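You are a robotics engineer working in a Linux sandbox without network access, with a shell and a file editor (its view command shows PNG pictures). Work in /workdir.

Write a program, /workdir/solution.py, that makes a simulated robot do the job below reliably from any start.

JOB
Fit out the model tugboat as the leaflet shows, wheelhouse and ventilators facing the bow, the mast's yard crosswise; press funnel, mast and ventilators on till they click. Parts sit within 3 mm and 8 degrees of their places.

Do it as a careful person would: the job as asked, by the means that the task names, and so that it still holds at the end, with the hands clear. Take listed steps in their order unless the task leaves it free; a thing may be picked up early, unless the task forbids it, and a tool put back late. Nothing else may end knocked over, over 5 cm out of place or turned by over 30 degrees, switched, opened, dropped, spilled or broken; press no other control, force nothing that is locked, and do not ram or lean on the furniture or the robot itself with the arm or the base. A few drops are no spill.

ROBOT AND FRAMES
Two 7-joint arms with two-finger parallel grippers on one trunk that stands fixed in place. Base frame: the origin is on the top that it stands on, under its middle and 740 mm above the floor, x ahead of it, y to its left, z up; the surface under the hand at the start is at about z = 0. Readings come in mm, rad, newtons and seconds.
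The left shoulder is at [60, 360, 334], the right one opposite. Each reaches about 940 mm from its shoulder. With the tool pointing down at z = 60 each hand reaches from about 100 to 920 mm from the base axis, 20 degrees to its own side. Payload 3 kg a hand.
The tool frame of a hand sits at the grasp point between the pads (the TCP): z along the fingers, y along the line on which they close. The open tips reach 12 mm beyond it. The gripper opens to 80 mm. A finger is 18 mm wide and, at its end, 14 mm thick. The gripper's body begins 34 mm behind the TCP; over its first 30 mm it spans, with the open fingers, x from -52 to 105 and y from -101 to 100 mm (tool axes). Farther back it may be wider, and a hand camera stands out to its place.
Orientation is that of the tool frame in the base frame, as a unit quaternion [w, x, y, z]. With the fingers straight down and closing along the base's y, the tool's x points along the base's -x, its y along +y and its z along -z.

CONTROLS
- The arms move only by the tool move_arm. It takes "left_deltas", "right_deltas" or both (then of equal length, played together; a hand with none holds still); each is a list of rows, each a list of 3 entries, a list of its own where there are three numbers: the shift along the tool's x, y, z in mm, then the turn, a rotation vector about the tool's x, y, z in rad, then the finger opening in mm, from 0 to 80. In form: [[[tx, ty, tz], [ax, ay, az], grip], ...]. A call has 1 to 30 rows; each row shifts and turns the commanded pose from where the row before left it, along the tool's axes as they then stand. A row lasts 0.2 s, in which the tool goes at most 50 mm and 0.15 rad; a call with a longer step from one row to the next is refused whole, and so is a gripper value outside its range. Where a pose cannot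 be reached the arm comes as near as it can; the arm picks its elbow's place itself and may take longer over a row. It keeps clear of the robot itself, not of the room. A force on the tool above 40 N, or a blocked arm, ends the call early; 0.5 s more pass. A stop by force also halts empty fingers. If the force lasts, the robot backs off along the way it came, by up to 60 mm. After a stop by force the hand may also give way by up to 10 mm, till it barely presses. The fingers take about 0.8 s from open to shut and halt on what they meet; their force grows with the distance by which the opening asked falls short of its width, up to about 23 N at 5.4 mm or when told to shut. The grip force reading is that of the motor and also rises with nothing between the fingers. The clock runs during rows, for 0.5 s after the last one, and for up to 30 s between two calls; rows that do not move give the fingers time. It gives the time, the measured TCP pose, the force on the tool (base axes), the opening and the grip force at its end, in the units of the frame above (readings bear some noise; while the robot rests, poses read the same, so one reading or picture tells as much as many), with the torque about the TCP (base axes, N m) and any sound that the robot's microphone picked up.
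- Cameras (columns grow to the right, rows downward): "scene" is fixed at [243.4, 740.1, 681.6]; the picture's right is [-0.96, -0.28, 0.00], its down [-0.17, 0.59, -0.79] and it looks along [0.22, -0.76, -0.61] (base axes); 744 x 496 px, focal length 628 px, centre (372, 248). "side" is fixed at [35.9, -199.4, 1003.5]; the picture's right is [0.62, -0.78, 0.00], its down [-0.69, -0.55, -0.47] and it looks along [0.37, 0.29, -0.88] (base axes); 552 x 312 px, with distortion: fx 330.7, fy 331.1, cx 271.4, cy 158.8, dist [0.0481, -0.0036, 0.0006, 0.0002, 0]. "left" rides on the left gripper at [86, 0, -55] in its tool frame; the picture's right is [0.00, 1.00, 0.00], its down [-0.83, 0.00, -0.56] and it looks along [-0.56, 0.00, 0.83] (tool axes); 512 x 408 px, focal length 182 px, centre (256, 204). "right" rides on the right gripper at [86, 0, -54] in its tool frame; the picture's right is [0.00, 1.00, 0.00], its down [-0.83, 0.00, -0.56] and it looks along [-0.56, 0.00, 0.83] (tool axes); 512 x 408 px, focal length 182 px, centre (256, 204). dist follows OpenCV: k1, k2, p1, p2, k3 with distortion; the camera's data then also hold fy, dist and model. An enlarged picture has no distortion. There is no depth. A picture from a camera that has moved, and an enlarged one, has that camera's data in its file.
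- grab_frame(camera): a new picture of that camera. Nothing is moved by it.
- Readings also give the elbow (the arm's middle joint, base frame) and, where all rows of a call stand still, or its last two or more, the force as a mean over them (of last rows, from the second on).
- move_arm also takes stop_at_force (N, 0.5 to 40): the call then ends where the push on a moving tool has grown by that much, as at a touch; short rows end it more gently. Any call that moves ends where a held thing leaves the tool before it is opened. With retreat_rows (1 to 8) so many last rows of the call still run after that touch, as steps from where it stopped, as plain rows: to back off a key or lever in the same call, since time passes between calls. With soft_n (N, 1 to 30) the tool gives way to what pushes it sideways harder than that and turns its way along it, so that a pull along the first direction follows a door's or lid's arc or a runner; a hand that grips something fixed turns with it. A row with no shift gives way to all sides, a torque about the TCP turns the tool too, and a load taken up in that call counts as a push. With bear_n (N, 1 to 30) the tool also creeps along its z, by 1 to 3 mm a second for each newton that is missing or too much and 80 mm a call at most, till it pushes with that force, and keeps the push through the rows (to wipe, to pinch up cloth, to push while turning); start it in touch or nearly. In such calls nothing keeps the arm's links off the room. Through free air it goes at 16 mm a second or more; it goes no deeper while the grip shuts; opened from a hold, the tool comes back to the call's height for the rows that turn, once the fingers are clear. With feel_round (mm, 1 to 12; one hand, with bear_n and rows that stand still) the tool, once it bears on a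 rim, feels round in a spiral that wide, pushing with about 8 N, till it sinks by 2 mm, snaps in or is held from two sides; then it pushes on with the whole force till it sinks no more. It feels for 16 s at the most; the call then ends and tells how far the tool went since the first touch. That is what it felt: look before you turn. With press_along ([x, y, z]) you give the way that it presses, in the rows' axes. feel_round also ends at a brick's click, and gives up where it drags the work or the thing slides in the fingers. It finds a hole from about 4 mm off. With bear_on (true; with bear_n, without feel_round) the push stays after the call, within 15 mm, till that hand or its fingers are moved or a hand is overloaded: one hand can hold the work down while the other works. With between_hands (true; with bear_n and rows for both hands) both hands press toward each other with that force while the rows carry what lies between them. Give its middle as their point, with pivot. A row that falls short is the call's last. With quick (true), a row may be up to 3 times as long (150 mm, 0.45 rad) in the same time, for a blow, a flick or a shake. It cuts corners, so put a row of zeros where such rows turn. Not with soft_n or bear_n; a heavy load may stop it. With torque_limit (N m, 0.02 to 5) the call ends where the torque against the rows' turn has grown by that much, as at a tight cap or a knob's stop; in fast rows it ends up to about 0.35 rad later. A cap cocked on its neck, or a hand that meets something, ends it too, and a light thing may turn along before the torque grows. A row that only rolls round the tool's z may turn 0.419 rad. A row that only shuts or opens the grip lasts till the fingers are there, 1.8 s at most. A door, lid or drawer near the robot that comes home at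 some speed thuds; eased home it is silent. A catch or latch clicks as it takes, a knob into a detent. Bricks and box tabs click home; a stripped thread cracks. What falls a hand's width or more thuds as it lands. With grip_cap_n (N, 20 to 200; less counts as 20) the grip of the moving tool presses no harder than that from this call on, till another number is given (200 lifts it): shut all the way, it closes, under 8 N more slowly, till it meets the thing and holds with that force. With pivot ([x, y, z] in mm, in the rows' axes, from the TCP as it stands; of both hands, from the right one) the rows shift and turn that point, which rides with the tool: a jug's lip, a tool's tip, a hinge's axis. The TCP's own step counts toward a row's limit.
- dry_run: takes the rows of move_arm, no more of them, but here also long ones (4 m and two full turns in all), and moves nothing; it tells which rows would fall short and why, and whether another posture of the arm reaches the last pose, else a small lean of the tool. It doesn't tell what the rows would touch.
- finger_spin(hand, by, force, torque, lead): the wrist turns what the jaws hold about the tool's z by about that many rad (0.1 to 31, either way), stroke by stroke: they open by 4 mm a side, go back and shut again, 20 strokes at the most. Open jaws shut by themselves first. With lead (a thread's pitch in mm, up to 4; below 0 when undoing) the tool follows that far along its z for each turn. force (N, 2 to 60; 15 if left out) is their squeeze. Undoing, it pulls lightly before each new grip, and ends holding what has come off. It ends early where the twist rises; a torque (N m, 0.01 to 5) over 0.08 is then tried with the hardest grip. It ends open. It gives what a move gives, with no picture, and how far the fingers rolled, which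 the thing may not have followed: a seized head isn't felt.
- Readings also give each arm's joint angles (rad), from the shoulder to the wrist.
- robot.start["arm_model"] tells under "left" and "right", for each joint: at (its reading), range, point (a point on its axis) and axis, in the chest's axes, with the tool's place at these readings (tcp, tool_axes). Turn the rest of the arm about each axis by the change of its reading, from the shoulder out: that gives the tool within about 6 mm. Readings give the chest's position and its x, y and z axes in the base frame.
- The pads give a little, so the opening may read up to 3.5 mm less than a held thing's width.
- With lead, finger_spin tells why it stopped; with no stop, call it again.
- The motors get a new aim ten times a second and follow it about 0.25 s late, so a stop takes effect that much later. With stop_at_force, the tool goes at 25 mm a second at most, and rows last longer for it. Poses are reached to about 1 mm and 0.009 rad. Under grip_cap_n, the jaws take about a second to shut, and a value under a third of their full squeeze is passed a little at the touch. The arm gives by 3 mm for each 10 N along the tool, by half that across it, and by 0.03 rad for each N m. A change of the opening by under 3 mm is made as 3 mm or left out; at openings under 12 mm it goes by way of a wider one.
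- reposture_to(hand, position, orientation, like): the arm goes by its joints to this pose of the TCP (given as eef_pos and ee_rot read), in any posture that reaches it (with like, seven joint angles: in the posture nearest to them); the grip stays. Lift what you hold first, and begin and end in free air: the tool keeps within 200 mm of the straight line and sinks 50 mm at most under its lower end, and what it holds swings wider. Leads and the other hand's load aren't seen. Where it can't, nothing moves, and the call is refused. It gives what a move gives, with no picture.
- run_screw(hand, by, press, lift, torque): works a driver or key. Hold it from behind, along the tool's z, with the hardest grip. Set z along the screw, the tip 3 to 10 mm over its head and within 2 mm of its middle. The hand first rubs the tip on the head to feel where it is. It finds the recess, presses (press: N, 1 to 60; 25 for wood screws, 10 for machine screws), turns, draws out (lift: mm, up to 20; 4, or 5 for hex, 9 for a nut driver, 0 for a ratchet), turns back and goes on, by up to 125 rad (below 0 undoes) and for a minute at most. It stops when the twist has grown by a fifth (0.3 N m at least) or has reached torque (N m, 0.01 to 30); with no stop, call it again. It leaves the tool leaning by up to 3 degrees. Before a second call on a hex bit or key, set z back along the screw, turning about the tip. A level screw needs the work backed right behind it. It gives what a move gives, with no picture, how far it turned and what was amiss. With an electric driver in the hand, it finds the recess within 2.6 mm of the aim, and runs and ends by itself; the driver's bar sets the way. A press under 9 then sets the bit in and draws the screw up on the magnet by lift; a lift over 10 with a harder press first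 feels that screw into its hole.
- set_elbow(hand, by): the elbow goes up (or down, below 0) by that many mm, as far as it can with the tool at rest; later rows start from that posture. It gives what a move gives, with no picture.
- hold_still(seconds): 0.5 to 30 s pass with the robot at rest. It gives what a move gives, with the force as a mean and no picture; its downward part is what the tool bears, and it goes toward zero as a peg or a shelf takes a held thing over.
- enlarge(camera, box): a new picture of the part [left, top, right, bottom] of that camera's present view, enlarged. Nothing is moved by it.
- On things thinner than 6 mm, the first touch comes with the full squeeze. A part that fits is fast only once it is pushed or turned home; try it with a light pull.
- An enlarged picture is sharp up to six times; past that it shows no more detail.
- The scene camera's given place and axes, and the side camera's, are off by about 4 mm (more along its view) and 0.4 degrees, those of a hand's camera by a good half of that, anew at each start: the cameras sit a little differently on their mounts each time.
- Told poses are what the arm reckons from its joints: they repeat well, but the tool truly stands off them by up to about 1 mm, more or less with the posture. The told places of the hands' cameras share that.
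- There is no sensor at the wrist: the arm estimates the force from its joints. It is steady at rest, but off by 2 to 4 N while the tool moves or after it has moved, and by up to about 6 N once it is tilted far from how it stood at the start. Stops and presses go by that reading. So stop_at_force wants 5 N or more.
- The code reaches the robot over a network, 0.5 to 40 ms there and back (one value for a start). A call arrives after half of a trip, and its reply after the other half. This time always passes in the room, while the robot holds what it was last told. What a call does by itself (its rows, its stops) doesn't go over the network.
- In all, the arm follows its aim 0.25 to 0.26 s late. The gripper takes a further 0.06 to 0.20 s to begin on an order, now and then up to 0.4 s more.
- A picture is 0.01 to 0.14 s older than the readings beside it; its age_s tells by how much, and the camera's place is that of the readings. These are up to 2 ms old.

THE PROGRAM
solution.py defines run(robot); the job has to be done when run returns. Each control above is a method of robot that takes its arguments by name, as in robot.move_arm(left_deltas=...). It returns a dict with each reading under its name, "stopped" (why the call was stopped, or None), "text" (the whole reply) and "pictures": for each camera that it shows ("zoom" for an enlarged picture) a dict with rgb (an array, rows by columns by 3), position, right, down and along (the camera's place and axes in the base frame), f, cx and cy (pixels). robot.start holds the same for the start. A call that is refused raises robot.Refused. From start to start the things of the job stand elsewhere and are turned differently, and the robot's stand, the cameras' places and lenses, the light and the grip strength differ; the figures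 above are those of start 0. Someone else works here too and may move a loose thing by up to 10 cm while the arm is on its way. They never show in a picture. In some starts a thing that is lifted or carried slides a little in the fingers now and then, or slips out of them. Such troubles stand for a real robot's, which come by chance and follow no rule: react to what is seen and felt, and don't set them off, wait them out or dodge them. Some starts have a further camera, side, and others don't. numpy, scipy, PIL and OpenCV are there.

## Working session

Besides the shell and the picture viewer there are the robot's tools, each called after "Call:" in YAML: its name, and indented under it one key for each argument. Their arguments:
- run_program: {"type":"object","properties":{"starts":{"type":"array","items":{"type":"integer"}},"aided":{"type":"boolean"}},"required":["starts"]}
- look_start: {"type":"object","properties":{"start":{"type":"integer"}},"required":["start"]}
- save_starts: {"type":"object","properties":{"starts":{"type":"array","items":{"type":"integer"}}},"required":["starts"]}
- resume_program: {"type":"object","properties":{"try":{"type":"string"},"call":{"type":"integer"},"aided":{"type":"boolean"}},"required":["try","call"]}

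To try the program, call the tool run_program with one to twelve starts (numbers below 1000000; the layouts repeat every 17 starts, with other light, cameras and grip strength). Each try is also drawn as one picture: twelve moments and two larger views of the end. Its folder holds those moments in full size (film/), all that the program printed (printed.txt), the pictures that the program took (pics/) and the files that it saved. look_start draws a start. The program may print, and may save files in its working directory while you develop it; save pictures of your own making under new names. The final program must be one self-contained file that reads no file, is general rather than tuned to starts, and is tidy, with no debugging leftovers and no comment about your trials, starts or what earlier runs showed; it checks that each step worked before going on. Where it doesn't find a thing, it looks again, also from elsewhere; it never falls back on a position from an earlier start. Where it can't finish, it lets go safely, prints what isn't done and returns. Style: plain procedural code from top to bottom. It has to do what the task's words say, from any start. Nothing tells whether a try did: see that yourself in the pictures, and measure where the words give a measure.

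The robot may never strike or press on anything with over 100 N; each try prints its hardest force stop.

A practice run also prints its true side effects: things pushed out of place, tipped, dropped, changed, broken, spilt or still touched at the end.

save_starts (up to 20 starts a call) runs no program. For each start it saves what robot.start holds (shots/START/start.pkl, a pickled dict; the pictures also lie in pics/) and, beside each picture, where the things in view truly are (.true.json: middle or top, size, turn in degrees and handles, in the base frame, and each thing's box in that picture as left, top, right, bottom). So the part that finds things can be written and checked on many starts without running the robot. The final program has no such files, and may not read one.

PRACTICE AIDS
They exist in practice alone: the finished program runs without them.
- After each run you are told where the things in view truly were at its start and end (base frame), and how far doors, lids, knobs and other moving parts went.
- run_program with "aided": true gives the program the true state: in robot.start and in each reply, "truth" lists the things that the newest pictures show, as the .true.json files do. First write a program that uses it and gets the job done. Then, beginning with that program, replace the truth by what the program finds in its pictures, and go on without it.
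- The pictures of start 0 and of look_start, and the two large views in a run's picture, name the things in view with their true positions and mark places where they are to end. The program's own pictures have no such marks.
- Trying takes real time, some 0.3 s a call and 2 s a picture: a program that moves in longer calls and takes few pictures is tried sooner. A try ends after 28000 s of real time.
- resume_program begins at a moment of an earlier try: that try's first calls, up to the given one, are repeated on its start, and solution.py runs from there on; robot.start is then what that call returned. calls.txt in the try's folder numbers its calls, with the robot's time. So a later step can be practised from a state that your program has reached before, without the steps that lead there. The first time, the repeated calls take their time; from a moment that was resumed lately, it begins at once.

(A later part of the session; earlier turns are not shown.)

```bash
cd /workdir; cat src/00_head.py src/05_dev.py src/25_room.py
```

```text
"""Fits out the model tugboat in the order of its leaflet.

Lengths are in mm, angles in degrees unless they are joint angles. A pose is a 4x4 matrix.
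The frame of the hull and of every part has x toward the bow, y to port and z up, with the
origin in the middle of the deck or of the part's underside.
"""
from contextlib import suppress
from functools import lru_cache
from itertools import islice

import cv2
import numpy as np
from numpy.linalg import inv as inverse
from scipy.spatial import ConvexHull, cKDTree
from scipy.spatial.transform import Rotation


# ---------------------------------------------------------------- poses

X, Y, Z = np.eye(3)


def first_of(items):
    return items[0]


def unit(v):
    v = np.asarray(v, float)
    return v / np.maximum(np.linalg.norm(v, axis=-1, keepdims=True), 1e-9)


def frame(rot, place):
    pose = np.eye(4)
    pose[:3, :3], pose[:3, 3] = rot, place
    return pose


def shift(x, y, z):
    return frame(np.eye(3), (x, y, z))


def turn(axis, degrees):
    return frame(Rotation.from_rotvec(unit(axis) * np.radians(degrees)).as_matrix(), (0, 0, 0))


def carry(pose, points):
    return np.asarray(points, float) @ pose[:3, :3].T + pose[:3, 3]


def rotvec(rot):
    return Rotation.from_matrix(rot).as_rotvec()


def angle_between(a, b):
    return np.degrees(np.arccos(np.clip(unit(a) @ unit(b), -1, 1)))


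def swing(a, b):
    """The shortest turn that takes direction a to direction b."""
    axis = np.cross(unit(a), unit(b))
    return turn(axis if np.linalg.norm(axis) > 1e-6 else np.cross(a, (0.6, 0.8, 0)), angle_between(a, b))


def nudged(pose, step, about):
    """The pose shifted by step[:3] and turned by the rotation vector step[3:] about a point."""
    rot = Rotation.from_rotvec(step[3:]).as_matrix()
    return frame(rot, about - rot @ about + step[:3]) @ pose


import pickle, time  #DEV
np.set_printoptions(precision=2, suppress=True, linewidth=200)  #DEV
DEVLOG = dict(n=0, views=[], t0=time.time())  #DEV
def fmt(a):  #DEV
    if isinstance(a, np.ndarray) and a.shape == (4, 4): return "[%.1f %.1f %.1f|%.1f %.1f %.1f]" % (*a[:3, 3], *np.degrees(rotvec(a[:3, :3])))  #DEV
    return "%.2f" % a if isinstance(a, (float, np.floating)) else str(a)  #DEV
def note(*a):  #DEV
    with open("log.txt", "a") as f: f.write("%4.0f " % (time.time() - DEVLOG["t0"]) + " ".join(fmt(x) for x in a) + "\n")  #DEV
def sounds(): return " ".join(l for l in NOW.get("text", "").splitlines() if l.startswith("heard"))  #DEV
def keep(view, hand):  #DEV
    DEVLOG["n"] += 1; view["n"] = DEVLOG["n"]  #DEV
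    d = {k: view[k] for k in ("to_camera", "eye", "f", "centre", "tool", "size")}  #DEV
    d.update(jpg=cv2.imencode(".png", view["image"].round().astype(np.uint8))[1], hand=hand, gap=NOW[hand + "_finger_gap"], green=ARMS[hand].get("green"), places=dict(PLACES), load=dict(LOAD))  #DEV
    pickle.dump(d, open("v%03d.pkl" % view["n"], "wb"))  #DEV
def show(tag, views, items, others=()):  #DEV
    ims = []  #DEV
    for view in views:  #DEV
        im = np.ascontiguousarray(np.clip(255 * (view["image"][:, :, ::-1] / 255. * 1.15) ** 0.8, 0, 255).astype(np.uint8))  #DEV
        for shape, pose in items:  #DEV
            if pose is None: continue  #DEV
            for u, v in project(view, carry(pose, shape["edge"][visible_edges(shape, pose, view, list(others))]))[0]:  #DEV
                cv2.circle(im, (int(u * 16), int(v * 16)), 14, (255, 0, 255), -1, cv2.LINE_AA, 4)  #DEV
        ims.append(im)  #DEV
    cv2.imwrite("s%03d_%s.jpg" % (views[-1]["n"], tag.replace(" ", "")), np.hstack(ims))  #DEV
def calllog(arguments):  #DEV
    hand = arguments.get("hand") or ("left" if "left_deltas" in arguments else "right")  #DEV
    extra = {k: v for k, v in arguments.items() if not k.endswith("deltas") and k not in ("press_along", "like", "orientation", "position", "hand")}  #DEV
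    note("!" if NOW["stopped"] or sounds() else "~", "rep" if "like" in arguments else "mov", hand[0], "t%.1f" % NOW["time"], tool_pose(hand), "F", np.array(NOW[hand + "_wrist_force"]), "g", NOW[hand + "_finger_gap"], extra or "", (NOW["stopped"] or "").replace("stopped in ", "")[:95], sounds())  #DEV
# ---------------------------------------------------------------- the room

BOARD_HALF = np.array([140, 275])
GROUND = solid([box("", (-900, 900), (-900, 900), (-100, 0))] + board_pieces())
PLACES = {}  # poses of the board, the leaflet, the hull and the parts, as last seen
FITTED = {}  # the parts that sit on the boat, each with its pose on what carries it
CLICKED = set()  # the parts that have been heard to click home
LOAD = {}  # the pose of a held part in the tool frame, by the part's name

# What each part goes on, where, and the turns about its upright axis that leave it the same.
SEATS = dict(deckhouse=("hull", [(10, 0, 0)], [0]), wheelhouse=("deckhouse", [(43, 0, 26)], [0]),
             funnel=("deckhouse", [(-8, 0, 26)], range(0, 360, 30)), vent=("deckhouse", [(-49, -15, 26), (-49, 15, 26)], [0]),
             winch=("hull", [(-80, 0, 0)], [0, 180]), lifeboat=("hull", [(-122, 0, 0)], [0]), mast=("hull", [(106, 0, 0)], [0, 180]))


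def kind_of(name):
    return name.split()[0]


def carrier_of(name):
    return SEATS[kind_of(name)][0]


def riders(name, pose):
    """The parts that sit on a part in that pose, as (shape, pose) pairs."""
    return [(SHAPES[kind_of(rider)], pose @ seat) for rider, seat in FITTED.items() if carrier_of(rider) == name]


def things(*without):
    """The hull and the parts whose places are known, as (shape, pose) pairs."""
    without += ("board", "leaflet", *(name for name in FITTED if carrier_of(name) in LOAD))
    return [(SHAPES[kind_of(name)], pose) for name, pose in PLACES.items() if name not in without]


def note_place(name, pose):
    """Notes a new pose of a piece, and with it of the parts that sit on it."""
    PLACES[name] = pose
    for rider, seat in FITTED.items():
        if carrier_of(rider) == name:
            note_place(rider, pose @ seat)


def move_boat(name, pose):
    """Notes a new pose of one piece of the boat, and with it of all the others."""
    note_place("hull", pose @ inverse(FITTED.get(name, np.eye(4))))


def columns(radius):
    """The columns on which the arms stand."""
    return [lathe("", [(0, radius), (150, radius), (400, 80)], shift(60, 360 * s, 0), 16) for s in SIDES]


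def room(more=()):
    """What has to be kept clear of besides the parts. Till the hull is found, only a middle height is trusted."""
    pole = [(x + dx, y, z) for x, z in ((0, 100), (-190, 700)) for dx in (-32, 32) for y in (-32, 32)]
    pieces = [lathe("", [(0, 56), (60, 56)], sides=8), box("", (-130, 70), (-34, 34), (50, 108)), ("", np.array(pole, float)),
              box("", (-900, 1200), (-1200, 1200), (-500, 0)), box("", (-900, -350), (-1200, 1200), (0, 1200)), *more]
    pieces += columns(82)
    if "hull" not in PLACES:
        return solid(pieces + [box("", (0, 1200), (-1200, 1200), (0, 268)), box("", (398, 1200), (-1200, 1200), (695, 1200)),
                               box("", (-900, 1200), (-1200, -570), (0, 1200))])
    walls = [box("", (380, 900), (-900, 900), (0, 1200)), box("", (-900, 900), (-900, -630), (0, 1200))]
    shelf = box("", (143, 900), (-900, 900), (695, 1200))
    pieces += [(paint, carry(PLACES["board"], points)) for paint, points in [*walls, shelf, *board_pieces()]]
    leaflets = [PLACES["leaflet"]] if "leaflet" in PLACES else [PLACES["board"] @ shift(165, 70 * s, 0) for s in SIDES]
    pieces += [("", carry(pose, leaflet_pieces(12, 200)[0][1])) for pose in leaflets]
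    return solid(pieces + [("", carry(PLACES["hull"], box("", (-120, 120), (-38, 38), (-DECK_HEIGHT, -16))[1]))])


def scene(*without):
    """The room, and dots all over the things in it."""
    return room(), np.concatenate([np.zeros((1, 3))] + [carry(pose, shape["dots"]) for shape, pose in things(*without)])


def clearance(body, pose, surroundings, enough=30):
    """How far a body in a pose stays off its surroundings, up to what is enough."""
    walls, dots = surroundings
    points = carry(pose, body["dots"])
    gap = min(enough, distances(walls, np.r_[points, carry(pose, body["corners"])]).min())
    dots = dots[((dots > points.min(0) - gap - 10) & (dots < points.max(0) + gap + 10)).all(1)]
    return min(gap, distances(body, carry(inverse(pose), dots)).min()) if gap > 0 and len(dots) else gap


@lru_cache(None)
def hand_body(gap, sweep=0):
    """The hand with that opening, drawn out backward by sweep to cover its way in or out."""
    return model([(paint, np.unique(np.r_[points, points - sweep * Z], axis=0)) for paint, points in hand_pieces(gap)], 7)
```

```bash
cd /workdir; cat src/50_arms.py src/55_move.py
```

```text
# ---------------------------------------------------------------- the arms

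HANDS = ("left", "right")
ARMS = {}  # the joints and the camera of each arm
NOW = {}  # the latest readings
DOWN = turn(Y, 180)
LINK_RADIUS = 62
PARKING, PARKING_RISE = np.array([305, 410, 530]), 150
CAMERA = np.array([86, 0, -55])  # about where a camera sits in the tool frame


def learn_joints(hand):
    chest, told = frame(np.transpose(NOW["chest axes"]), NOW["chest position"]), NOW["arm_model"][hand]
    low, high = np.transpose(told["range"])
    return dict(at=np.array(told["at"]), low=low, high=high, point=carry(chest, told["point"]),
                axis=unit(told["axis"]) @ chest[:3, :3].T, tool=chest @ frame(np.transpose(told["tool_axes"]), told["tcp"]),
                failed=[])


def tool_pose(hand):
    return frame(Rotation.from_quat(np.roll(NOW[hand + "_ee_rot"], -1)).as_matrix(), NOW[hand + "_eef_pos"])


def posture_of(hand):
    return np.array(NOW[hand + "_joint angles"], float)


def forward(hand, postures):
    """Tool poses, joint places and joint axes for rows of joint angles."""
    arm, places, axes = ARMS[hand], [], []
    moved = np.tile(np.eye(4), (len(postures), 1, 1))
    for point, axis, angle in zip(arm["point"], arm["axis"], (postures - arm["at"]).T):
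        places.append(moved[:, :3, :3] @ point + moved[:, :3, 3])
        axes.append(moved[:, :3, :3] @ axis)
        moved[:, :3, :3] = moved[:, :3, :3] @ Rotation.from_rotvec(np.outer(angle, axis)).as_matrix()
        moved[:, :3, 3] = places[-1] - moved[:, :3, :3] @ point
    return moved @ arm["tool"], np.stack(places, 1), np.stack(axes, 1)


def solve(hand, goals, seeds, rounds=36):
    """Joint angles near the seeds that put the tool on the goals, and whether they do."""
    arm, postures = ARMS[hand], np.array(seeds, float)
    for left in range(rounds, 0, -1):
        tools, places, axes = forward(hand, postures)
        error = np.c_[(goals[:, :3, 3] - tools[:, :3, 3]) / 300, rotvec(goals[:, :3, :3] @ tools[:, :3, :3].transpose(0, 2, 1))]
        slopes = np.concatenate([np.cross(axes, tools[:, None, :3, 3] - places) / 300, axes], 2)
        drift = 0.3 * (np.clip(postures, arm["low"] + 0.5, arm["high"] - 0.5) - postures)
        drift[:, 2] += 0.3 * (seeds[:, 2] - postures[:, 2])
        drift *= left > 8
        square = slopes.transpose(0, 2, 1) @ slopes + 1e-3 * np.eye(6)
        step = drift + (slopes @ np.linalg.solve(square, (error - (drift[:, None] @ slopes)[:, 0])[..., None]))[..., 0]
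        postures = np.clip(postures + step / np.maximum(1, np.abs(step).max(1, keepdims=True) / 0.4), arm["low"], arm["high"])
    return postures, np.linalg.norm(error, axis=1) < 3e-3


def link_balls(hand, postures):
    """The middles of balls that cover an arm from its elbow to its wrist."""
    tools, places, axes = forward(hand, postures)
    balls = [places[:, joint] + 60 * s * axes[:, joint] for joint in (3, 5) for s in SIDES]
    balls += [places[:, 3] + part * (places[:, 5] - places[:, 3]) for part in np.linspace(0, 1, 6)]
    return np.stack(balls + [tools[:, :3, 3] - back * tools[:, :3, 2] for back in (170, 230)], 1)


def arm_clearance(hand, postures, surroundings):
    """How far the links stay off the room and the things in it."""
    balls = link_balls(hand, postures)
    walls, dots = surroundings
    gaps = np.minimum(distances(walls, balls.reshape(-1, 3)).min(1), cKDTree(dots[::5]).query(balls.reshape(-1, 3))[0])
    return gaps.reshape(balls.shape[:2]).min(1) - LINK_RADIUS


def parking(hand):
    return shift(*PARKING * (1, 1 if hand == "left" else -1, 1)) @ DOWN


def near_other_hand(hand, postures):
    """Whether the links come near to where the other hand waits."""
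    offsets = link_balls(hand, postures) - parking(HANDS[hand == "left"])[:3, 3]
    return np.linalg.norm(np.minimum(offsets, (np.inf, np.inf, 0)), axis=2).min(1) < 190


def crowding(hand, tools):
    """A cost for tool poses that bring a hand near the column of the other arm."""
    corners = hand_body(80)["corners"] @ tools[:, :2, :3].transpose(0, 2, 1) + tools[:, None, :2, 3]
    return 0.05 * np.clip(175 - np.linalg.norm(corners - ARMS[HANDS[hand == "left"]]["point"][0, :2], axis=2).min(1), 0, None)


def strain(hand, postures):
    """How awkward postures are: near a joint's end, stretched out, or with a straight wrist or a low elbow."""
    arm = ARMS[hand]
    spare = np.minimum(postures - arm["low"], arm["high"] - postures)
    spare[:, 3] = np.minimum(spare[:, 3] + 0.05, postures[:, 3] - 0.55)
    spare[:, 5] = np.minimum(spare[:, 5], postures[:, 5] - 0.1)
    cost = 12 * (np.clip(0.45 - spare, 0, 1) ** 2).sum(1) + 0.5 * postures[:, 2] ** 2 + 0.08 * postures[:, 4] ** 2
    return np.where(spare.min(1) > 0.03, cost + 40 * np.clip(0.13 - spare.min(1), 0, 1), np.inf)


def postures_for(hand, ways, surroundings):
    """For ways of a few near tool poses each, the best posture at each way's last pose, and its cost."""
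    ways = np.asarray(ways)
    seeds = np.array([(-0.8 * elbow, 0.3, elbow, 2.0, wrist, 1.2, roll) for elbow, wrist in
                      ((0, 0), (0, 1.4), (0, -1.4), (0.7, -1), (-0.7, 1), (0.7, 1), (-0.7, -1)) for roll in (-2.6, -0.8, 1.0)])
    postures = np.tile(seeds, (len(ways), 1))
    goals = np.repeat(ways, len(seeds), 0)
    outward = goals[:, 0, :2, 3] - 190 * goals[:, 0, :2, 2] - ARMS[hand]["point"][0, :2]
    postures[:, 0] += np.arctan2(outward[:, 1], outward[:, 0]) * ARMS[hand]["axis"][0, 2]
    costs = np.zeros(len(goals))
    for k in range(ways.shape[1]):
        alive = np.isfinite(costs)
        if alive.any():
            postures[alive], reached = solve(hand, goals[alive, k], postures[alive], 14 if k else 36)
            gaps = arm_clearance(hand, postures[alive], surroundings)
            cost = strain(hand, postures[alive]) + 0.25 * np.clip(26 - gaps, 0, None)
            free = reached & (gaps > 10) & ~near_other_hand(hand, postures[alive])
            costs[alive] = np.maximum(costs[alive], np.where(free, cost, np.inf))
    costs += 0.04 * np.abs(postures - posture_of(hand)).max(1) + np.repeat(crowding(hand, ways[:, -1]), len(seeds))
    for failed in ARMS[hand]["failed"]:
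        costs += 5 * (np.abs(postures - failed).max(1) < 0.4)
    best = costs.reshape(len(ways), -1).argmin(1) + len(seeds) * np.arange(len(ways))
    return postures[best], costs[best]


# ---------------------------------------------------------------- moving

TOUCH, BUMP = 8, 15  # the forces in N that end a feeling move and an ordinary one


class Setback(Exception):
    """A step did not work."""


def act(call, **arguments):
    """Makes a call to the robot, keeps the readings and returns why it stopped early, if it did."""
    NOW.update(call(**arguments))
    calllog(arguments)  #DEV
    if LOAD and not any(holding(hand) for hand in HANDS):
        del PLACES[LOAD.popitem()[0]]
        raise Setback("it has left the fingers")
    return NOW["stopped"]


def holding(hand):
    return ARMS[hand]["grip"] == 0 and NOW[hand + "_finger_gap"] > 1.5


def glide(robot, hand, goal, step=25, **options):
    """Moves the tool straight to a pose, by that many mm a row at most."""
    here = tool_pose(hand)
    way, spin = (inverse(here) @ goal)[:3, 3], rotvec(here[:3, :3].T @ goal[:3, :3])
    count = int(min(max(np.linalg.norm(way) / step, np.linalg.norm(spin) / 0.08), 29)) + 1
    rows = [[Rotation.from_rotvec(-spin * k / count).apply(way / count).tolist(), (spin / count).tolist(), ARMS[hand]["grip"]]
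            for k in range(count)]
    return act(robot.move_arm, **{hand + "_deltas": rows}, **options)


def set_grip(robot, hand, opening):
    ARMS[hand]["grip"] = float(opening)
    act(robot.move_arm, **{hand + "_deltas": [[[0, 0, 0], [0, 0, 0], float(opening)]] * 3})


def draw_back(robot, hand, length):
    """Draws the fingers straight back; if they catch, they open a little wider and go on a little higher."""
    goal = tool_pose(hand) @ shift(0, 0, -length)
    for _ in range(2):
        if not glide(robot, hand, goal, 5, stop_at_force=BUMP):
            break
        set_grip(robot, hand, min(80, ARMS[hand]["grip"] + 5))
        glide(robot, hand, shift(0, 0, 2) @ tool_pose(hand))
        goal = shift(0, 0, 2) @ goal


def tool_clearance(hand, tool, surroundings, enough):
    """How far a hand and its load stay off their surroundings."""
    gap = clearance(hand_body(round(NOW[hand + "_finger_gap"])), tool, surroundings, enough)
    for name, held in LOAD.items():
        gap = clearance(SHAPES[kind_of(name)], tool @ held, surroundings, gap) if holding(hand) else gap
    return gap


def scene_for_travel(hand):
    """The scene with the other arm in it, and with a layer over the table for parts that may have been moved."""
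    other = HANDS[hand == "left"]
    balls = link_balls(other, posture_of(other)[None])[0]
    pieces = [box("", *(ball[:, None] + (-LINK_RADIUS - 25, LINK_RADIUS + 25))) for ball in balls]
    pieces += [("", carry(tool_pose(other), hand_body(80)["corners"])), box("", (-900, 1200), (-1200, 1200), (0, 55)),
               lathe("", [(240, 100), (450, 100)], shift(*ARMS[other]["point"][0, :2], 0), 16)]
    return room(pieces), scene(*LOAD)[1]


def lifted(hand, posture, surroundings):
    """The posture raised straight up till the hand is well clear of everything, or as far as it goes."""
    tools = np.array([shift(0, 0, rise) for rise in range(0, 200, 15)]) @ forward(hand, posture[None])[0]
    postures, reached = solve(hand, tools, np.tile(posture, (len(tools), 1)), 14)
    options = [(tool_clearance(hand, tool, surroundings, 35), raised) for tool, raised in zip(tools[reached], postures[reached])]
    return max(options, key=lambda option: option[0], default=(0, posture))


def leg_is_clear(hand, end, via, surroundings, margin):
    """Whether the arm swings freely between a posture with so much room round it and one in the open."""
    postures = np.linspace(end, via, int(np.abs(via - end).max() / 0.04) + 3)
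    tools = forward(hand, postures)[0]
    margins = np.minimum(25, margin - 4 + 0.2 * np.linalg.norm(tools[:, :3, 3] - tools[0, :3, 3], axis=1))
    gaps = arm_clearance(hand, postures, surroundings)
    return gaps.min() > min(gaps[0] - 2, 12) and all(
        tool_clearance(hand, tools[k], surroundings, margins[k]) >= margins[k] for k in np.random.permutation(len(tools)))


def route(hand, start, end, surroundings, margins):
    """Postures between which the arm can swing straight from start to end; none if there is no free way."""
    middle, arm = (start + end) / 2, ARMS[hand]
    raised = [middle - rise * np.array((0, 1, 0, 0.2, 0, -1.2, 0)) for rise in (0, 0.1, -0.1, 0.25, 0.45)]
    others = raised[1] + np.random.normal(size=(600, 7)) * np.outer(np.linspace(0.05, 0.6, 600), (1, 1, 1, 1, 2, 1, 2))
    for via in np.clip(np.r_[raised, others], arm["low"] + 0.1, arm["high"] - 0.1):
        if all(leg_is_clear(hand, posture, via, surroundings, margin) for posture, margin in zip((start, end), margins)):
            return [start, end] if (via == middle).all() else [start, via, end]
    return []


def reposture(robot, hand, posture):
    """Swings an arm a short way by its joints; False if it does not get there."""
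    tools = forward(hand, np.linspace(posture_of(hand), posture, 5)[1:])[0]
    try:
        return not act(robot.reposture_to, hand=hand, position=tools[-1, :3, 3].tolist(), like=posture.tolist(),
                       orientation=np.roll(Rotation.from_matrix(tools[-1, :3, :3]).as_quat(), 1).tolist())
    except robot.Refused:  # straight moves may come nearer to the robot itself
        note("! refused", hand, tools[-1], posture, "from", posture_of(hand))  #DEV
        return not any(glide(robot, hand, tool, 15) for tool in tools) and np.abs(posture_of(hand) - posture).max() < 0.5


def swing_to(robot, hand, posture):
    """Takes an arm to a posture: straight up, across through free air, and straight down. True if it gets there."""
    surroundings = scene_for_travel(hand)
    (first, start), (last, end) = lifted(hand, posture_of(hand), surroundings), lifted(hand, posture, surroundings)
    stops = route(hand, start, end, surroundings, (first, last)) if last > 5 else []
    steps = [step for a, b in zip(stops, stops[1:])
             for step in np.linspace(a, b, int((np.abs(b - a) / (0.7, 0.5, 0.7, 0.7, 1.2, 0.9, 2)).max()) + 2)[1:]]
    here, raised, goal = forward(hand, np.array([posture_of(hand), start, posture]))[0]
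    rise = (raised - here)[2, 3]
    if (not stops or (rise > 5 and glide(robot, hand, shift(0, 0, rise) @ tool_pose(hand)))
            or not all(reposture(robot, hand, step) for step in steps)
            or glide(robot, hand, goal, 10, stop_at_force=BUMP) or np.linalg.norm((tool_pose(hand) - goal)[:3, 3]) > 12):
        note("! no way", hand, len(stops), first, last, goal, posture)  #DEV
        ARMS[hand]["failed"].append(posture)
        return False
    return True


def parked(hand):
    return tool_pose(hand)[2, 3] > PARKING[2] - 30 and tool_pose(hand)[0, 3] < PARKING[0] + 30


def park(robot, hand):
    """Draws a hand back in front of its own shoulder, and raises it there, where no shelf is overhead."""
    top = parking(hand)
    for _ in range(3):
        if not parked(hand) and swing_to(robot, hand, postures_for(hand, [[top, shift(0, 0, -PARKING_RISE) @ top]], scene(*LOAD))[0][0]):
            glide(robot, hand, top, 45)


def travel(robot, hand, posture):
    park(robot, HANDS[hand == "left"])
    if parked(hand):
        glide(robot, hand, shift(0, 0, -PARKING_RISE) @ tool_pose(hand), 45)
    return swing_to(robot, hand, posture)


def travel_to_best(robot, ways, costs, hands=HANDS):
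    """Takes a hand to the end of the way that suits an arm best; returns the hand and the way."""
    for _ in range(4 if len(ways) else 0):
        surroundings, options = scene(*LOAD), []
        for hand in hands:
            postures, strains = postures_for(hand, ways, surroundings)
            options += zip(strains + costs, [hand] * len(ways), postures, ways)
        cost, hand, posture, way = min(options, key=lambda option: option[0])
        if np.isfinite(cost) and travel(robot, hand, posture):
            return hand, way
    raise Setback("no arm gets there")
```

```bash
cd /workdir; cat src/60_look.py src/30_fit.py
```

```text
# ---------------------------------------------------------------- looking

PARTS = ("deckhouse", "wheelhouse", "funnel", "vent 1", "vent 2", "winch", "lifeboat", "mast")


def camera_pose(picture):
    axes = np.transpose([picture["right"], picture["down"], picture["along"]])
    return frame(Rotation.from_matrix(axes).as_matrix(), picture["position"])


def learn_camera(hand):
    picture = NOW["pictures"][hand]
    return dict(camera=inverse(tool_pose(hand)) @ camera_pose(picture), f=picture["f"],
                centre=np.array([picture["cx"], picture["cy"]]), size=np.array(picture["rgb"].shape[1::-1]))


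def view_from(hand, tool):
    """What a hand's camera takes in with the tool in a pose, without the picture."""
    arm = ARMS[hand]
    camera, fingers = tool @ arm["camera"], solid(hand_pieces(NOW[hand + "_finger_gap"])[:9])
    return dict(to_camera=inverse(camera), eye=camera[:3, 3], f=arm["f"], centre=arm["centre"], size=arm["size"],
                tool=tool, hands=[(fingers, tool)])


def look(robot, hand, points=None):
    """A view from a hand's camera, enlarged as far as it still shows the points."""
    arm = ARMS[hand]
    size, spots = arm["size"], np.array([(0, 0), arm["size"]])
    if points is not None:
        spots = np.clip(project(view_from(hand, tool_pose(hand)), points)[0], 0, size)
    share = np.clip((np.ptp(spots, axis=0) / size).max(), 1 / 6, 1)
    corner = np.clip((spots.min(0) + spots.max(0) - share * size) / 2, 0, (1 - share) * size)
    reply = robot.enlarge(camera=hand, box=np.r_[corner, corner + share * size].astype(int).tolist())
    if DEVLOG["n"] < 1: note(list(reply), reply["text"])  #DEV
    NOW.update(reply)
    picture = NOW["pictures"]["zoom"]
    image = cv2.GaussianBlur(picture["rgb"].astype(np.float32), (0, 0), 1)
    tool, tint = frame(camera_pose(picture)[:3, :3] @ arm["camera"][:3, :3].T, tool_pose(hand)[:3, 3]), tints(image)
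    if "green" not in arm and (tint[..., 0] < -0.15).mean() > 0.03:
        arm["green"] = np.median(tint[tint[..., 0] < -0.15], axis=0)
    view = dict(view_from(hand, tool), image=image, tint=tint - arm.get("green", 0), f=picture["f"],
                centre=np.array([picture["cx"], picture["cy"]]) - 0.5, size=np.array(image.shape[1::-1]))
    keep(view, hand)  #DEV
    return view


def surround(shape, pose, margin):
    """Points that frame a shape with a margin."""
    corners = carry(pose, shape["corners"])
    return np.concatenate([corners + s * margin * axis for s in SIDES for axis in np.eye(3)])


def calibrate(robot, hand):
    """Finds how a camera really sits on its hand, from where it sees the open fingers."""
    fingers = model(finger_pieces(81.2), 1)
    view = dict(look(robot, hand, surround(fingers, tool_pose(hand), 6)), hands=[])
    fits = [fit(fingers, view["tool"] @ shift(*start), [view], (), (4, 3, 2, 1.5, 1), leeway(3, 0), 0.001)
            for start in ((0, 0, 0), (2, 0, 3), (-2, 0, -3), (0, 3, 0), (0, -3, 0))]
    pose, share = max(fits, key=lambda result: result[1])
    if share > 0.4:
        ARMS[hand]["camera"] = inverse(pose) @ view["tool"] @ ARMS[hand]["camera"]
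    note("mount", hand, ARMS[hand]["camera"][:3, 3], share)  #DEV


def patches(mask):
    """The pixels of the largest patches in a mask."""
    _, labels, stats, _ = cv2.connectedComponentsWithStats(cv2.morphologyEx(mask.astype(np.uint8), cv2.MORPH_OPEN, np.ones((3, 3))))
    areas = np.r_[0, stats[1:, cv2.CC_STAT_AREA]]
    return np.argwhere((areas > 0.15 * areas.max())[labels])[:, ::-1]


def outline_of(view, mask, z):
    """The pose, with x along it, and the length of the rectangle round patches that lie at a height."""
    spots = patches(mask)
    if len(spots) < 100:
        return np.eye(4), 0
    centre, sides, angle = cv2.minAreaRect(on_level(view, spots, z)[:, :2].astype(np.float32))
    return shift(*centre, z) @ turn(Z, (angle + 90 * (sides[1] > sides[0])) % 180), max(sides)


def find_board_and_hull(view):
    """Notes where the board and the hull are; False if the view does not show both."""
    board, length = outline_of(view, likeness(view["tint"], TINTS["board"]) > 0.3, BOARD_HEIGHT)
    if abs(length - 2 * BOARD_HALF[1]) > 40:
        return False
    board = fit(model(board_pieces()[:1], 6), board @ shift(0, 0, -BOARD_HEIGHT) @ turn(Z, -90), [view], (), (12, 8, 5, 4),
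                leeway((10, 10, 0), (0, 0, 3)), 0.001)[0]
    over = np.abs(carry(inverse(board), on_level(view, pixels(view), DECK_HEIGHT))[:, :2]) < BOARD_HALF - (0, 60)
    hull, length = outline_of(view, (likeness(view["tint"], TINTS["deck"]) > 0.3) & over.all(1).reshape(view["image"].shape[:2]), DECK_HEIGHT)
    hull, share = max((fit(SHAPES["hull"], hull @ turn(Z, angle) @ shift(along, 0, 0), [view], (), (12, 8, 5, 3), leeway((10, 10, 0), (0, 0, 5)), 0.001)
                       for angle in (0, 180) for along in (-12, 0, 12)), key=lambda result: result[1])
    note("board", board[:3, 3], board[1, 0], "hull", length, hull[:3, 3], hull[0, 0], share)  #DEV
    if share > 0.45:
        PLACES["board"] = board
        note_place("hull", hull)
    return share > 0.45


def get_bearings(robot):
    """Has each camera look over the whole board, to learn its colours and its mount and to find the hull."""
    for hand, side in zip(HANDS, SIDES):
        set_grip(robot, hand, 80)
        for x, y in ((340, 60 * side), (380, 200 * side), (380, -80 * side)):
            travel_to_best(robot, [[shift(x, y, 335) @ turn(Y, 10) @ DOWN]], 0, [hand])
            calibrate(robot, hand)
            view = look(robot, hand)
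            if "green" in ARMS[hand] and find_board_and_hull(view):
                break
    if "hull" not in PLACES:
        raise Setback("the hull was not found")


def overview(robot, place, tilt):
    """Views of the ground round a place, from high above."""
    hand, _ = travel_to_best(robot, [[shift(place[0] + 42, place[1], 310) @ turn(Y, tilt) @ DOWN]], 0)
    return [look(robot, hand, [(place[0] + x, place[1] + y, 0) for x in xs for y in (-half, half)])
            for xs, half in (((-130, 190), 200), ((-215, -20), 130), ((-40, 190), 140))]


def survey(robot, attempt):
    """Views of the board and the table round it, from other places at each attempt."""
    offset, tilt = ((0, 20), (-60, 5), (70, 25))[attempt % 3]
    views = [view for y in (-270, -90, 270, 90) for view in overview(robot, carry(PLACES["board"], (offset / 2, y + offset, 0)), tilt)]
    note_place("hull", fit(SHAPES["hull"], PLACES["hull"], views, things("hull"), (4, 3, 2, 1.5), leeway(3, (0, 0, 1)), 1)[0])
    card = model(leaflet_pieces(), 4)
    pose, share = max((fit(card, PLACES["board"] @ shift(x, y, 0), views, things(), (12, 8, 5, 3), leeway((10, 10, 0), (0, 0, 3)), 0.5)
                       for x in (160, 178) for y in range(-80, 81, 16)), key=lambda result: result[1])
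    note("leaflet", share, inverse(PLACES["board"]) @ pose)  #DEV
    if share > 0.55:
        PLACES["leaflet"] = pose
    return views


def viewpoints(name):
    """Pairs of tool poses, side by side, from which a part can be seen closely, and a cost for each pair."""
    shape, surroundings, ways, costs = SHAPES[kind_of(name)], scene(), [], []
    middle, skin = carry(PLACES[name], shape["middle"]), carry(PLACES[name], shape["skin"][:30])
    for heading in range(0, 360, 45):
        for tilt in (0, -20, 20, 40):
            for distance in (125, 170, 230):
                aimed = shift(*middle) @ turn(Z, heading) @ turn(Y, tilt) @ DOWN @ shift(0, 0, -distance)
                pair = [aimed @ shift(0, 40 * s, 0) for s in SIDES]
                if all(clearance(hand_body(80), tool, surroundings) >= 25 for tool in (aimed, *pair)):
                    covered = sum(hidden(body, carry(inverse(pose) @ tool, CAMERA), carry(inverse(pose), skin), 0).mean()
                                  for body, pose in things(name) for tool in pair)
                    ways.append(pair)
                    costs.append(distance / 100 + 0.3 * (tilt < 0) + 0.8 * (tilt > 30) + 3 * covered)
                    break
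    return ways, np.array(costs)


def misfit(name, pose):
    """How many mm and degrees a part in a pose is off the nearest one in which it may end."""
    offs = [inverse(seat) @ pose for seat in seats(name)]
    middle = SHAPES[kind_of(name)]["middle"]
    angles = [angle_between(off[:3, 2], Z) if kind_of(name) == "funnel" else np.degrees(np.linalg.norm(rotvec(off[:3, :3]))) for off in offs]
    return min(((np.linalg.norm(carry(off, middle) - middle), angle) for off, angle in zip(offs, angles)), key=sum, default=(99, 99))


def in_place(name):
    distance, angle = misfit(name, PLACES[name])
    return distance < 2.6 and angle < 7


def find_carrier(name, views, shifts):
    """Notes where the views show the piece that a part goes on; False if they do not show it as it should be."""
    carrier = carrier_of(name)
    pose, share = refit(SHAPES[carrier], PLACES[carrier], views, things(name, carrier), leeway((2, 2, 0.7), (0.2, 0.2, 1)), shifts)
    note("carrier", carrier, share, inverse(PLACES[carrier]) @ pose, "lean", angle_between(pose[:3, 2], Z), pose[2, 3])  #DEV
    show(name + "_carrier", views[-1:], [(SHAPES[carrier], pose)], things(name, carrier))  #DEV
    if share < 0.45 or angle_between(pose[:3, 2], Z) > 2.5:
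        return False
    move_boat(carrier, pose)
    return True


def sits_right(name, views, shifts):
    """Measures a part that has been put on against what carries it; whether it is in its place."""
    kind, carrier = kind_of(name), carrier_of(name)
    seat, others = inverse(PLACES[carrier]) @ PLACES[name], [(SHAPES[kind], PLACES[name])]
    if not find_carrier(name, [dict(view, hands=view["hands"] + others) for view in views], shifts):
        return False
    starts = [PLACES[carrier] @ seat @ turn(Z, angle) for angle in (0, -12, 12)[:3 if kind in ("vent", "mast") else 1]]
    pose, share = max((refit(SHAPES[kind], start, views, things(name), leeway((1, 1, 2), (2, 2, 4), start), AROUND[:1])
                       for start in starts), key=lambda result: result[1])
    note_place(name, pose)
    note("after", name, share, agreement(kind, PLACES[name], views, things(name)), *misfit(name, pose))  #DEV
    show(name + "_left", views, things())  #DEV
    return share > 0.45 and in_place(name)


def inspect(robot, name):
    """Looks at a part closely from two sides and notes its exact pose, or forgets it; returns how sure that is."""
    kind, pose = kind_of(name), PLACES[name]
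    try:
        hand, pair = travel_to_best(robot, *viewpoints(name))
    except Setback:
        del PLACES[name]
        return 0
    seated = carrier_of(name) in ("hull", *FITTED) and misfit(name, pose)[0] < 6
    points = surround(SHAPES[kind], pose, 35 if seated else 16)
    views = [look(robot, hand, points)]
    glide(robot, hand, pair[0])
    views.append(look(robot, hand, points))
    if seated and sits_right(name, views, AROUND):
        return 1
    del PLACES[name]
    score, pose = recognise(kind, views, floor_under(carry(pose, bulk(kind))), 16, things(), [pose])
    if score > 0.2:
        score, pose = polish(kind, pose, views, things())
    note("inspect", name, score, pose)  #DEV
    show(name + "_inspect", views, [(SHAPES[kind], pose)], things())  #DEV
    if score < 0.45 or not possible(kind, pose, things()):
        return 0
    note_place(name, pose)
    return score


def find_parts(robot, names):
    """Looks for those of the parts whose places are not known, again from elsewhere if need be."""
    for attempt in range(3):
        missing = sorted((name for name in names if name not in PLACES), key=lambda name: list(SIGNS).index(kind_of(name)))
        views = survey(robot, attempt) if missing else []
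        for name in missing:
            found = []
            for pose in islice(search(kind_of(name), views, things()), 4):
                PLACES[name] = pose
                found.append((inspect(robot, name), PLACES.pop(name, None)))
                if found[-1][0] > 0.56:
                    break
            if best_of(found)[0]:
                note_place(name, best_of(found)[1])
# ---------------------------------------------------------------- fitting a model to pictures

AROUND = np.array([(x, y, 0) for x in (0, -4, 4) for y in (0, -4, 4)])  # shifts from which a fit is begun


def project(view, points):
    """Pixel positions and depths of points."""
    local = carry(view["to_camera"], points)
    depth = np.maximum(local[..., 2], 1)
    return local[..., :2] * (view["f"] / depth)[..., None] + view["centre"], depth


def sample(image, spots):
    spots = spots.astype(np.float32)
    flat = spots.reshape(-1, spots.shape[-2], 2)
    values = cv2.remap(image, flat, None, cv2.INTER_LINEAR, borderMode=cv2.BORDER_REPLICATE)
    return values.reshape(spots.shape[:-1] + image.shape[2:])


def in_sight(shape, pose, view, points, others):
    """Whether points of a shape, given in its own frame, show in the picture."""
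    world = carry(pose, points)
    spots, depth = project(view, world)
    seen = (depth > 20) & (spots > 3).all(1) & (spots < view["size"] - 4).all(1)
    seen[seen] = ~hidden(shape, carry(inverse(pose), view["eye"]), points[seen], -0.03)
    for body, place in others + view["hands"]:
        back = inverse(place)
        seen[seen] = ~hidden(body, carry(back, view["eye"]), carry(back, world[seen]), 0.6)
    return seen


def facing_edges(shape, eye):
    """The edge points that lie on the outline or on a crease turned to the eye."""
    rays = eye - shape["edge"]
    a, b = (rays * shape["side_a"]).sum(1) > 0, (rays * shape["side_b"]).sum(1) > 0
    return np.flatnonzero(((a != b) & ~shape["joint"]) | (a & b & shape["crease"]))


def visible_edges(shape, pose, view, others):
    chosen = facing_edges(shape, carry(inverse(pose), view["eye"]))[:700]
    return chosen[in_sight(shape, pose, view, shape["edge"][chosen], others)]


def across_edges(view, points, along):
    """For edge points: pixel position, pixel direction across the edge, and mm per pixel."""
    spots, depth = project(view, points)
    ahead = unit(project(view, points + 0.1 * along)[0] - spots)
    return spots, ahead[..., ::-1] * (1, -1), depth / view["f"]


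def find_edges(view, spots, across, reach):
    """Looks across each edge point for the nearest clear edge: its offset in pixels and its clearness."""
    steps = np.arange(-int(reach) - 2, int(reach) + 3)
    line = spots[:, None] + steps[:, None] * across[:, None]
    beside = 1.5 * across[:, None, ::-1] * (1, -1)
    profile = sum(sample(view["image"], line + k * beside) for k in (-1, 0, 1)) / 3
    slope = np.linalg.norm(profile[:, 2:] - profile[:, :-2], axis=2) / (profile.mean((1, 2))[:, None] + 60)
    before, here, after = slope[:, :-2], slope[:, 1:-1], slope[:, 2:]
    clear = here ** 2 / (here ** 2 + 0.05 ** 2) * (here >= before) * (here > after)
    best = (clear * np.exp(-(steps[2:-2] / reach) ** 2)).argmax(1)
    at = np.arange(len(best)), best
    between = 0.5 * (after[at] - before[at]) / np.maximum(2 * here[at] - before[at] - after[at], 1e-6)
    return steps[2:-2][best] + np.clip(between, -0.5, 0.5), clear[at]


def leeway(mm, degrees, axes=np.eye(4)):
    """How far a pose may be off along and about three axes, as six motions."""
    return np.r_[np.ones(3) * mm, np.ones(3) * np.radians(degrees)][:, None] * np.kron(np.eye(2), axes[:3, :3].T)


def fit(shape, pose, views, others, reaches, freedom, play):
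    """Moves a shape till its edges lie on those of the pictures.

    reaches are the search widths in mm, freedom is the leeway of the given pose, and play is how
    far one picture may be off against another. Returns the pose and the share of the visible
    edges that the pictures bear out, with extra weight on the direction in which that is least.
    """
    free, count = len(freedom), len(views)
    prior = np.diag(np.r_[np.ones(free), np.full(2 * count, play ** -2.0)])
    moved = np.zeros(free + 2 * count)
    for reach in reaches:
        chosen = [visible_edges(shape, pose, view, list(others)) for view in views]
        for _ in range(3):
            middle, rows = carry(pose, shape["middle"]), []
            for k, (view, pick) in enumerate(zip(views, chosen)):
                if len(pick) < 8:
                    continue
                points = carry(pose, shape["edge"][pick])
                spots, across, scale = across_edges(view, points, shape["along"][pick] @ pose[:3, :3].T)
                own = slice(free + 2 * k, free + 2 * k + 2)
                offset, clear = find_edges(view, spots + moved[own] / scale[:, None], across,
                                           max(2.5, reach / scale.mean()))
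                slant = -(across * (spots - view["centre"])).sum(1) / view["f"]
                push = np.c_[across, slant] @ view["to_camera"][:3, :3]
                slopes = np.zeros((len(pick), len(moved)))
                slopes[:, :free] = np.c_[push, np.cross(points - middle, push)] @ freedom.T
                slopes[:, own] = across
                rows.append(np.c_[slopes, across, offset * scale, clear, shape["length"][pick], scale])
            if not rows:
                return pose, 0.0
            rows = np.concatenate(rows)
            slopes, across, (error, clear, length, scale) = rows[:, :-6], rows[:, -6:-4], rows[:, -4:].T
            spread, step = np.maximum(reach / 4, 0.7 * scale), np.zeros(len(moved))
            for _ in range(4):
                weight = clear * length / 3 / (spread ** 2 + (error - slopes @ step) ** 2)
                step = np.linalg.solve(slopes.T * weight @ slopes + prior, slopes.T @ (weight * error) - prior @ moved)
            moved += step
            pose = nudged(pose, step[:free] @ freedom, middle)
    borne = length * clear * np.exp(-((error - slopes @ step) / np.maximum(0.45, 1.2 * scale)) ** 2)
    least = np.linalg.eigvals(np.linalg.solve(across.T * length @ across + 1e-3 * np.eye(2), across.T * borne @ across)).real.min()
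    DEVLOG["parts"] = borne.sum() / length.sum(), least  #DEV
    return pose, (borne.sum() / length.sum() + least) / 2


def refit(shape, pose, views, others, freedom, shifts):
    """The best of the fits that begin at a pose shifted by each of the shifts."""
    rough = [fit(shape, shift(*offset) @ pose, views, others, (4, 3, 2), freedom, 0.2) for offset in shifts]
    return fit(shape, max(rough, key=lambda result: result[1])[0], views, others, (1.5, 1, 0.6), freedom, 0.2)
```

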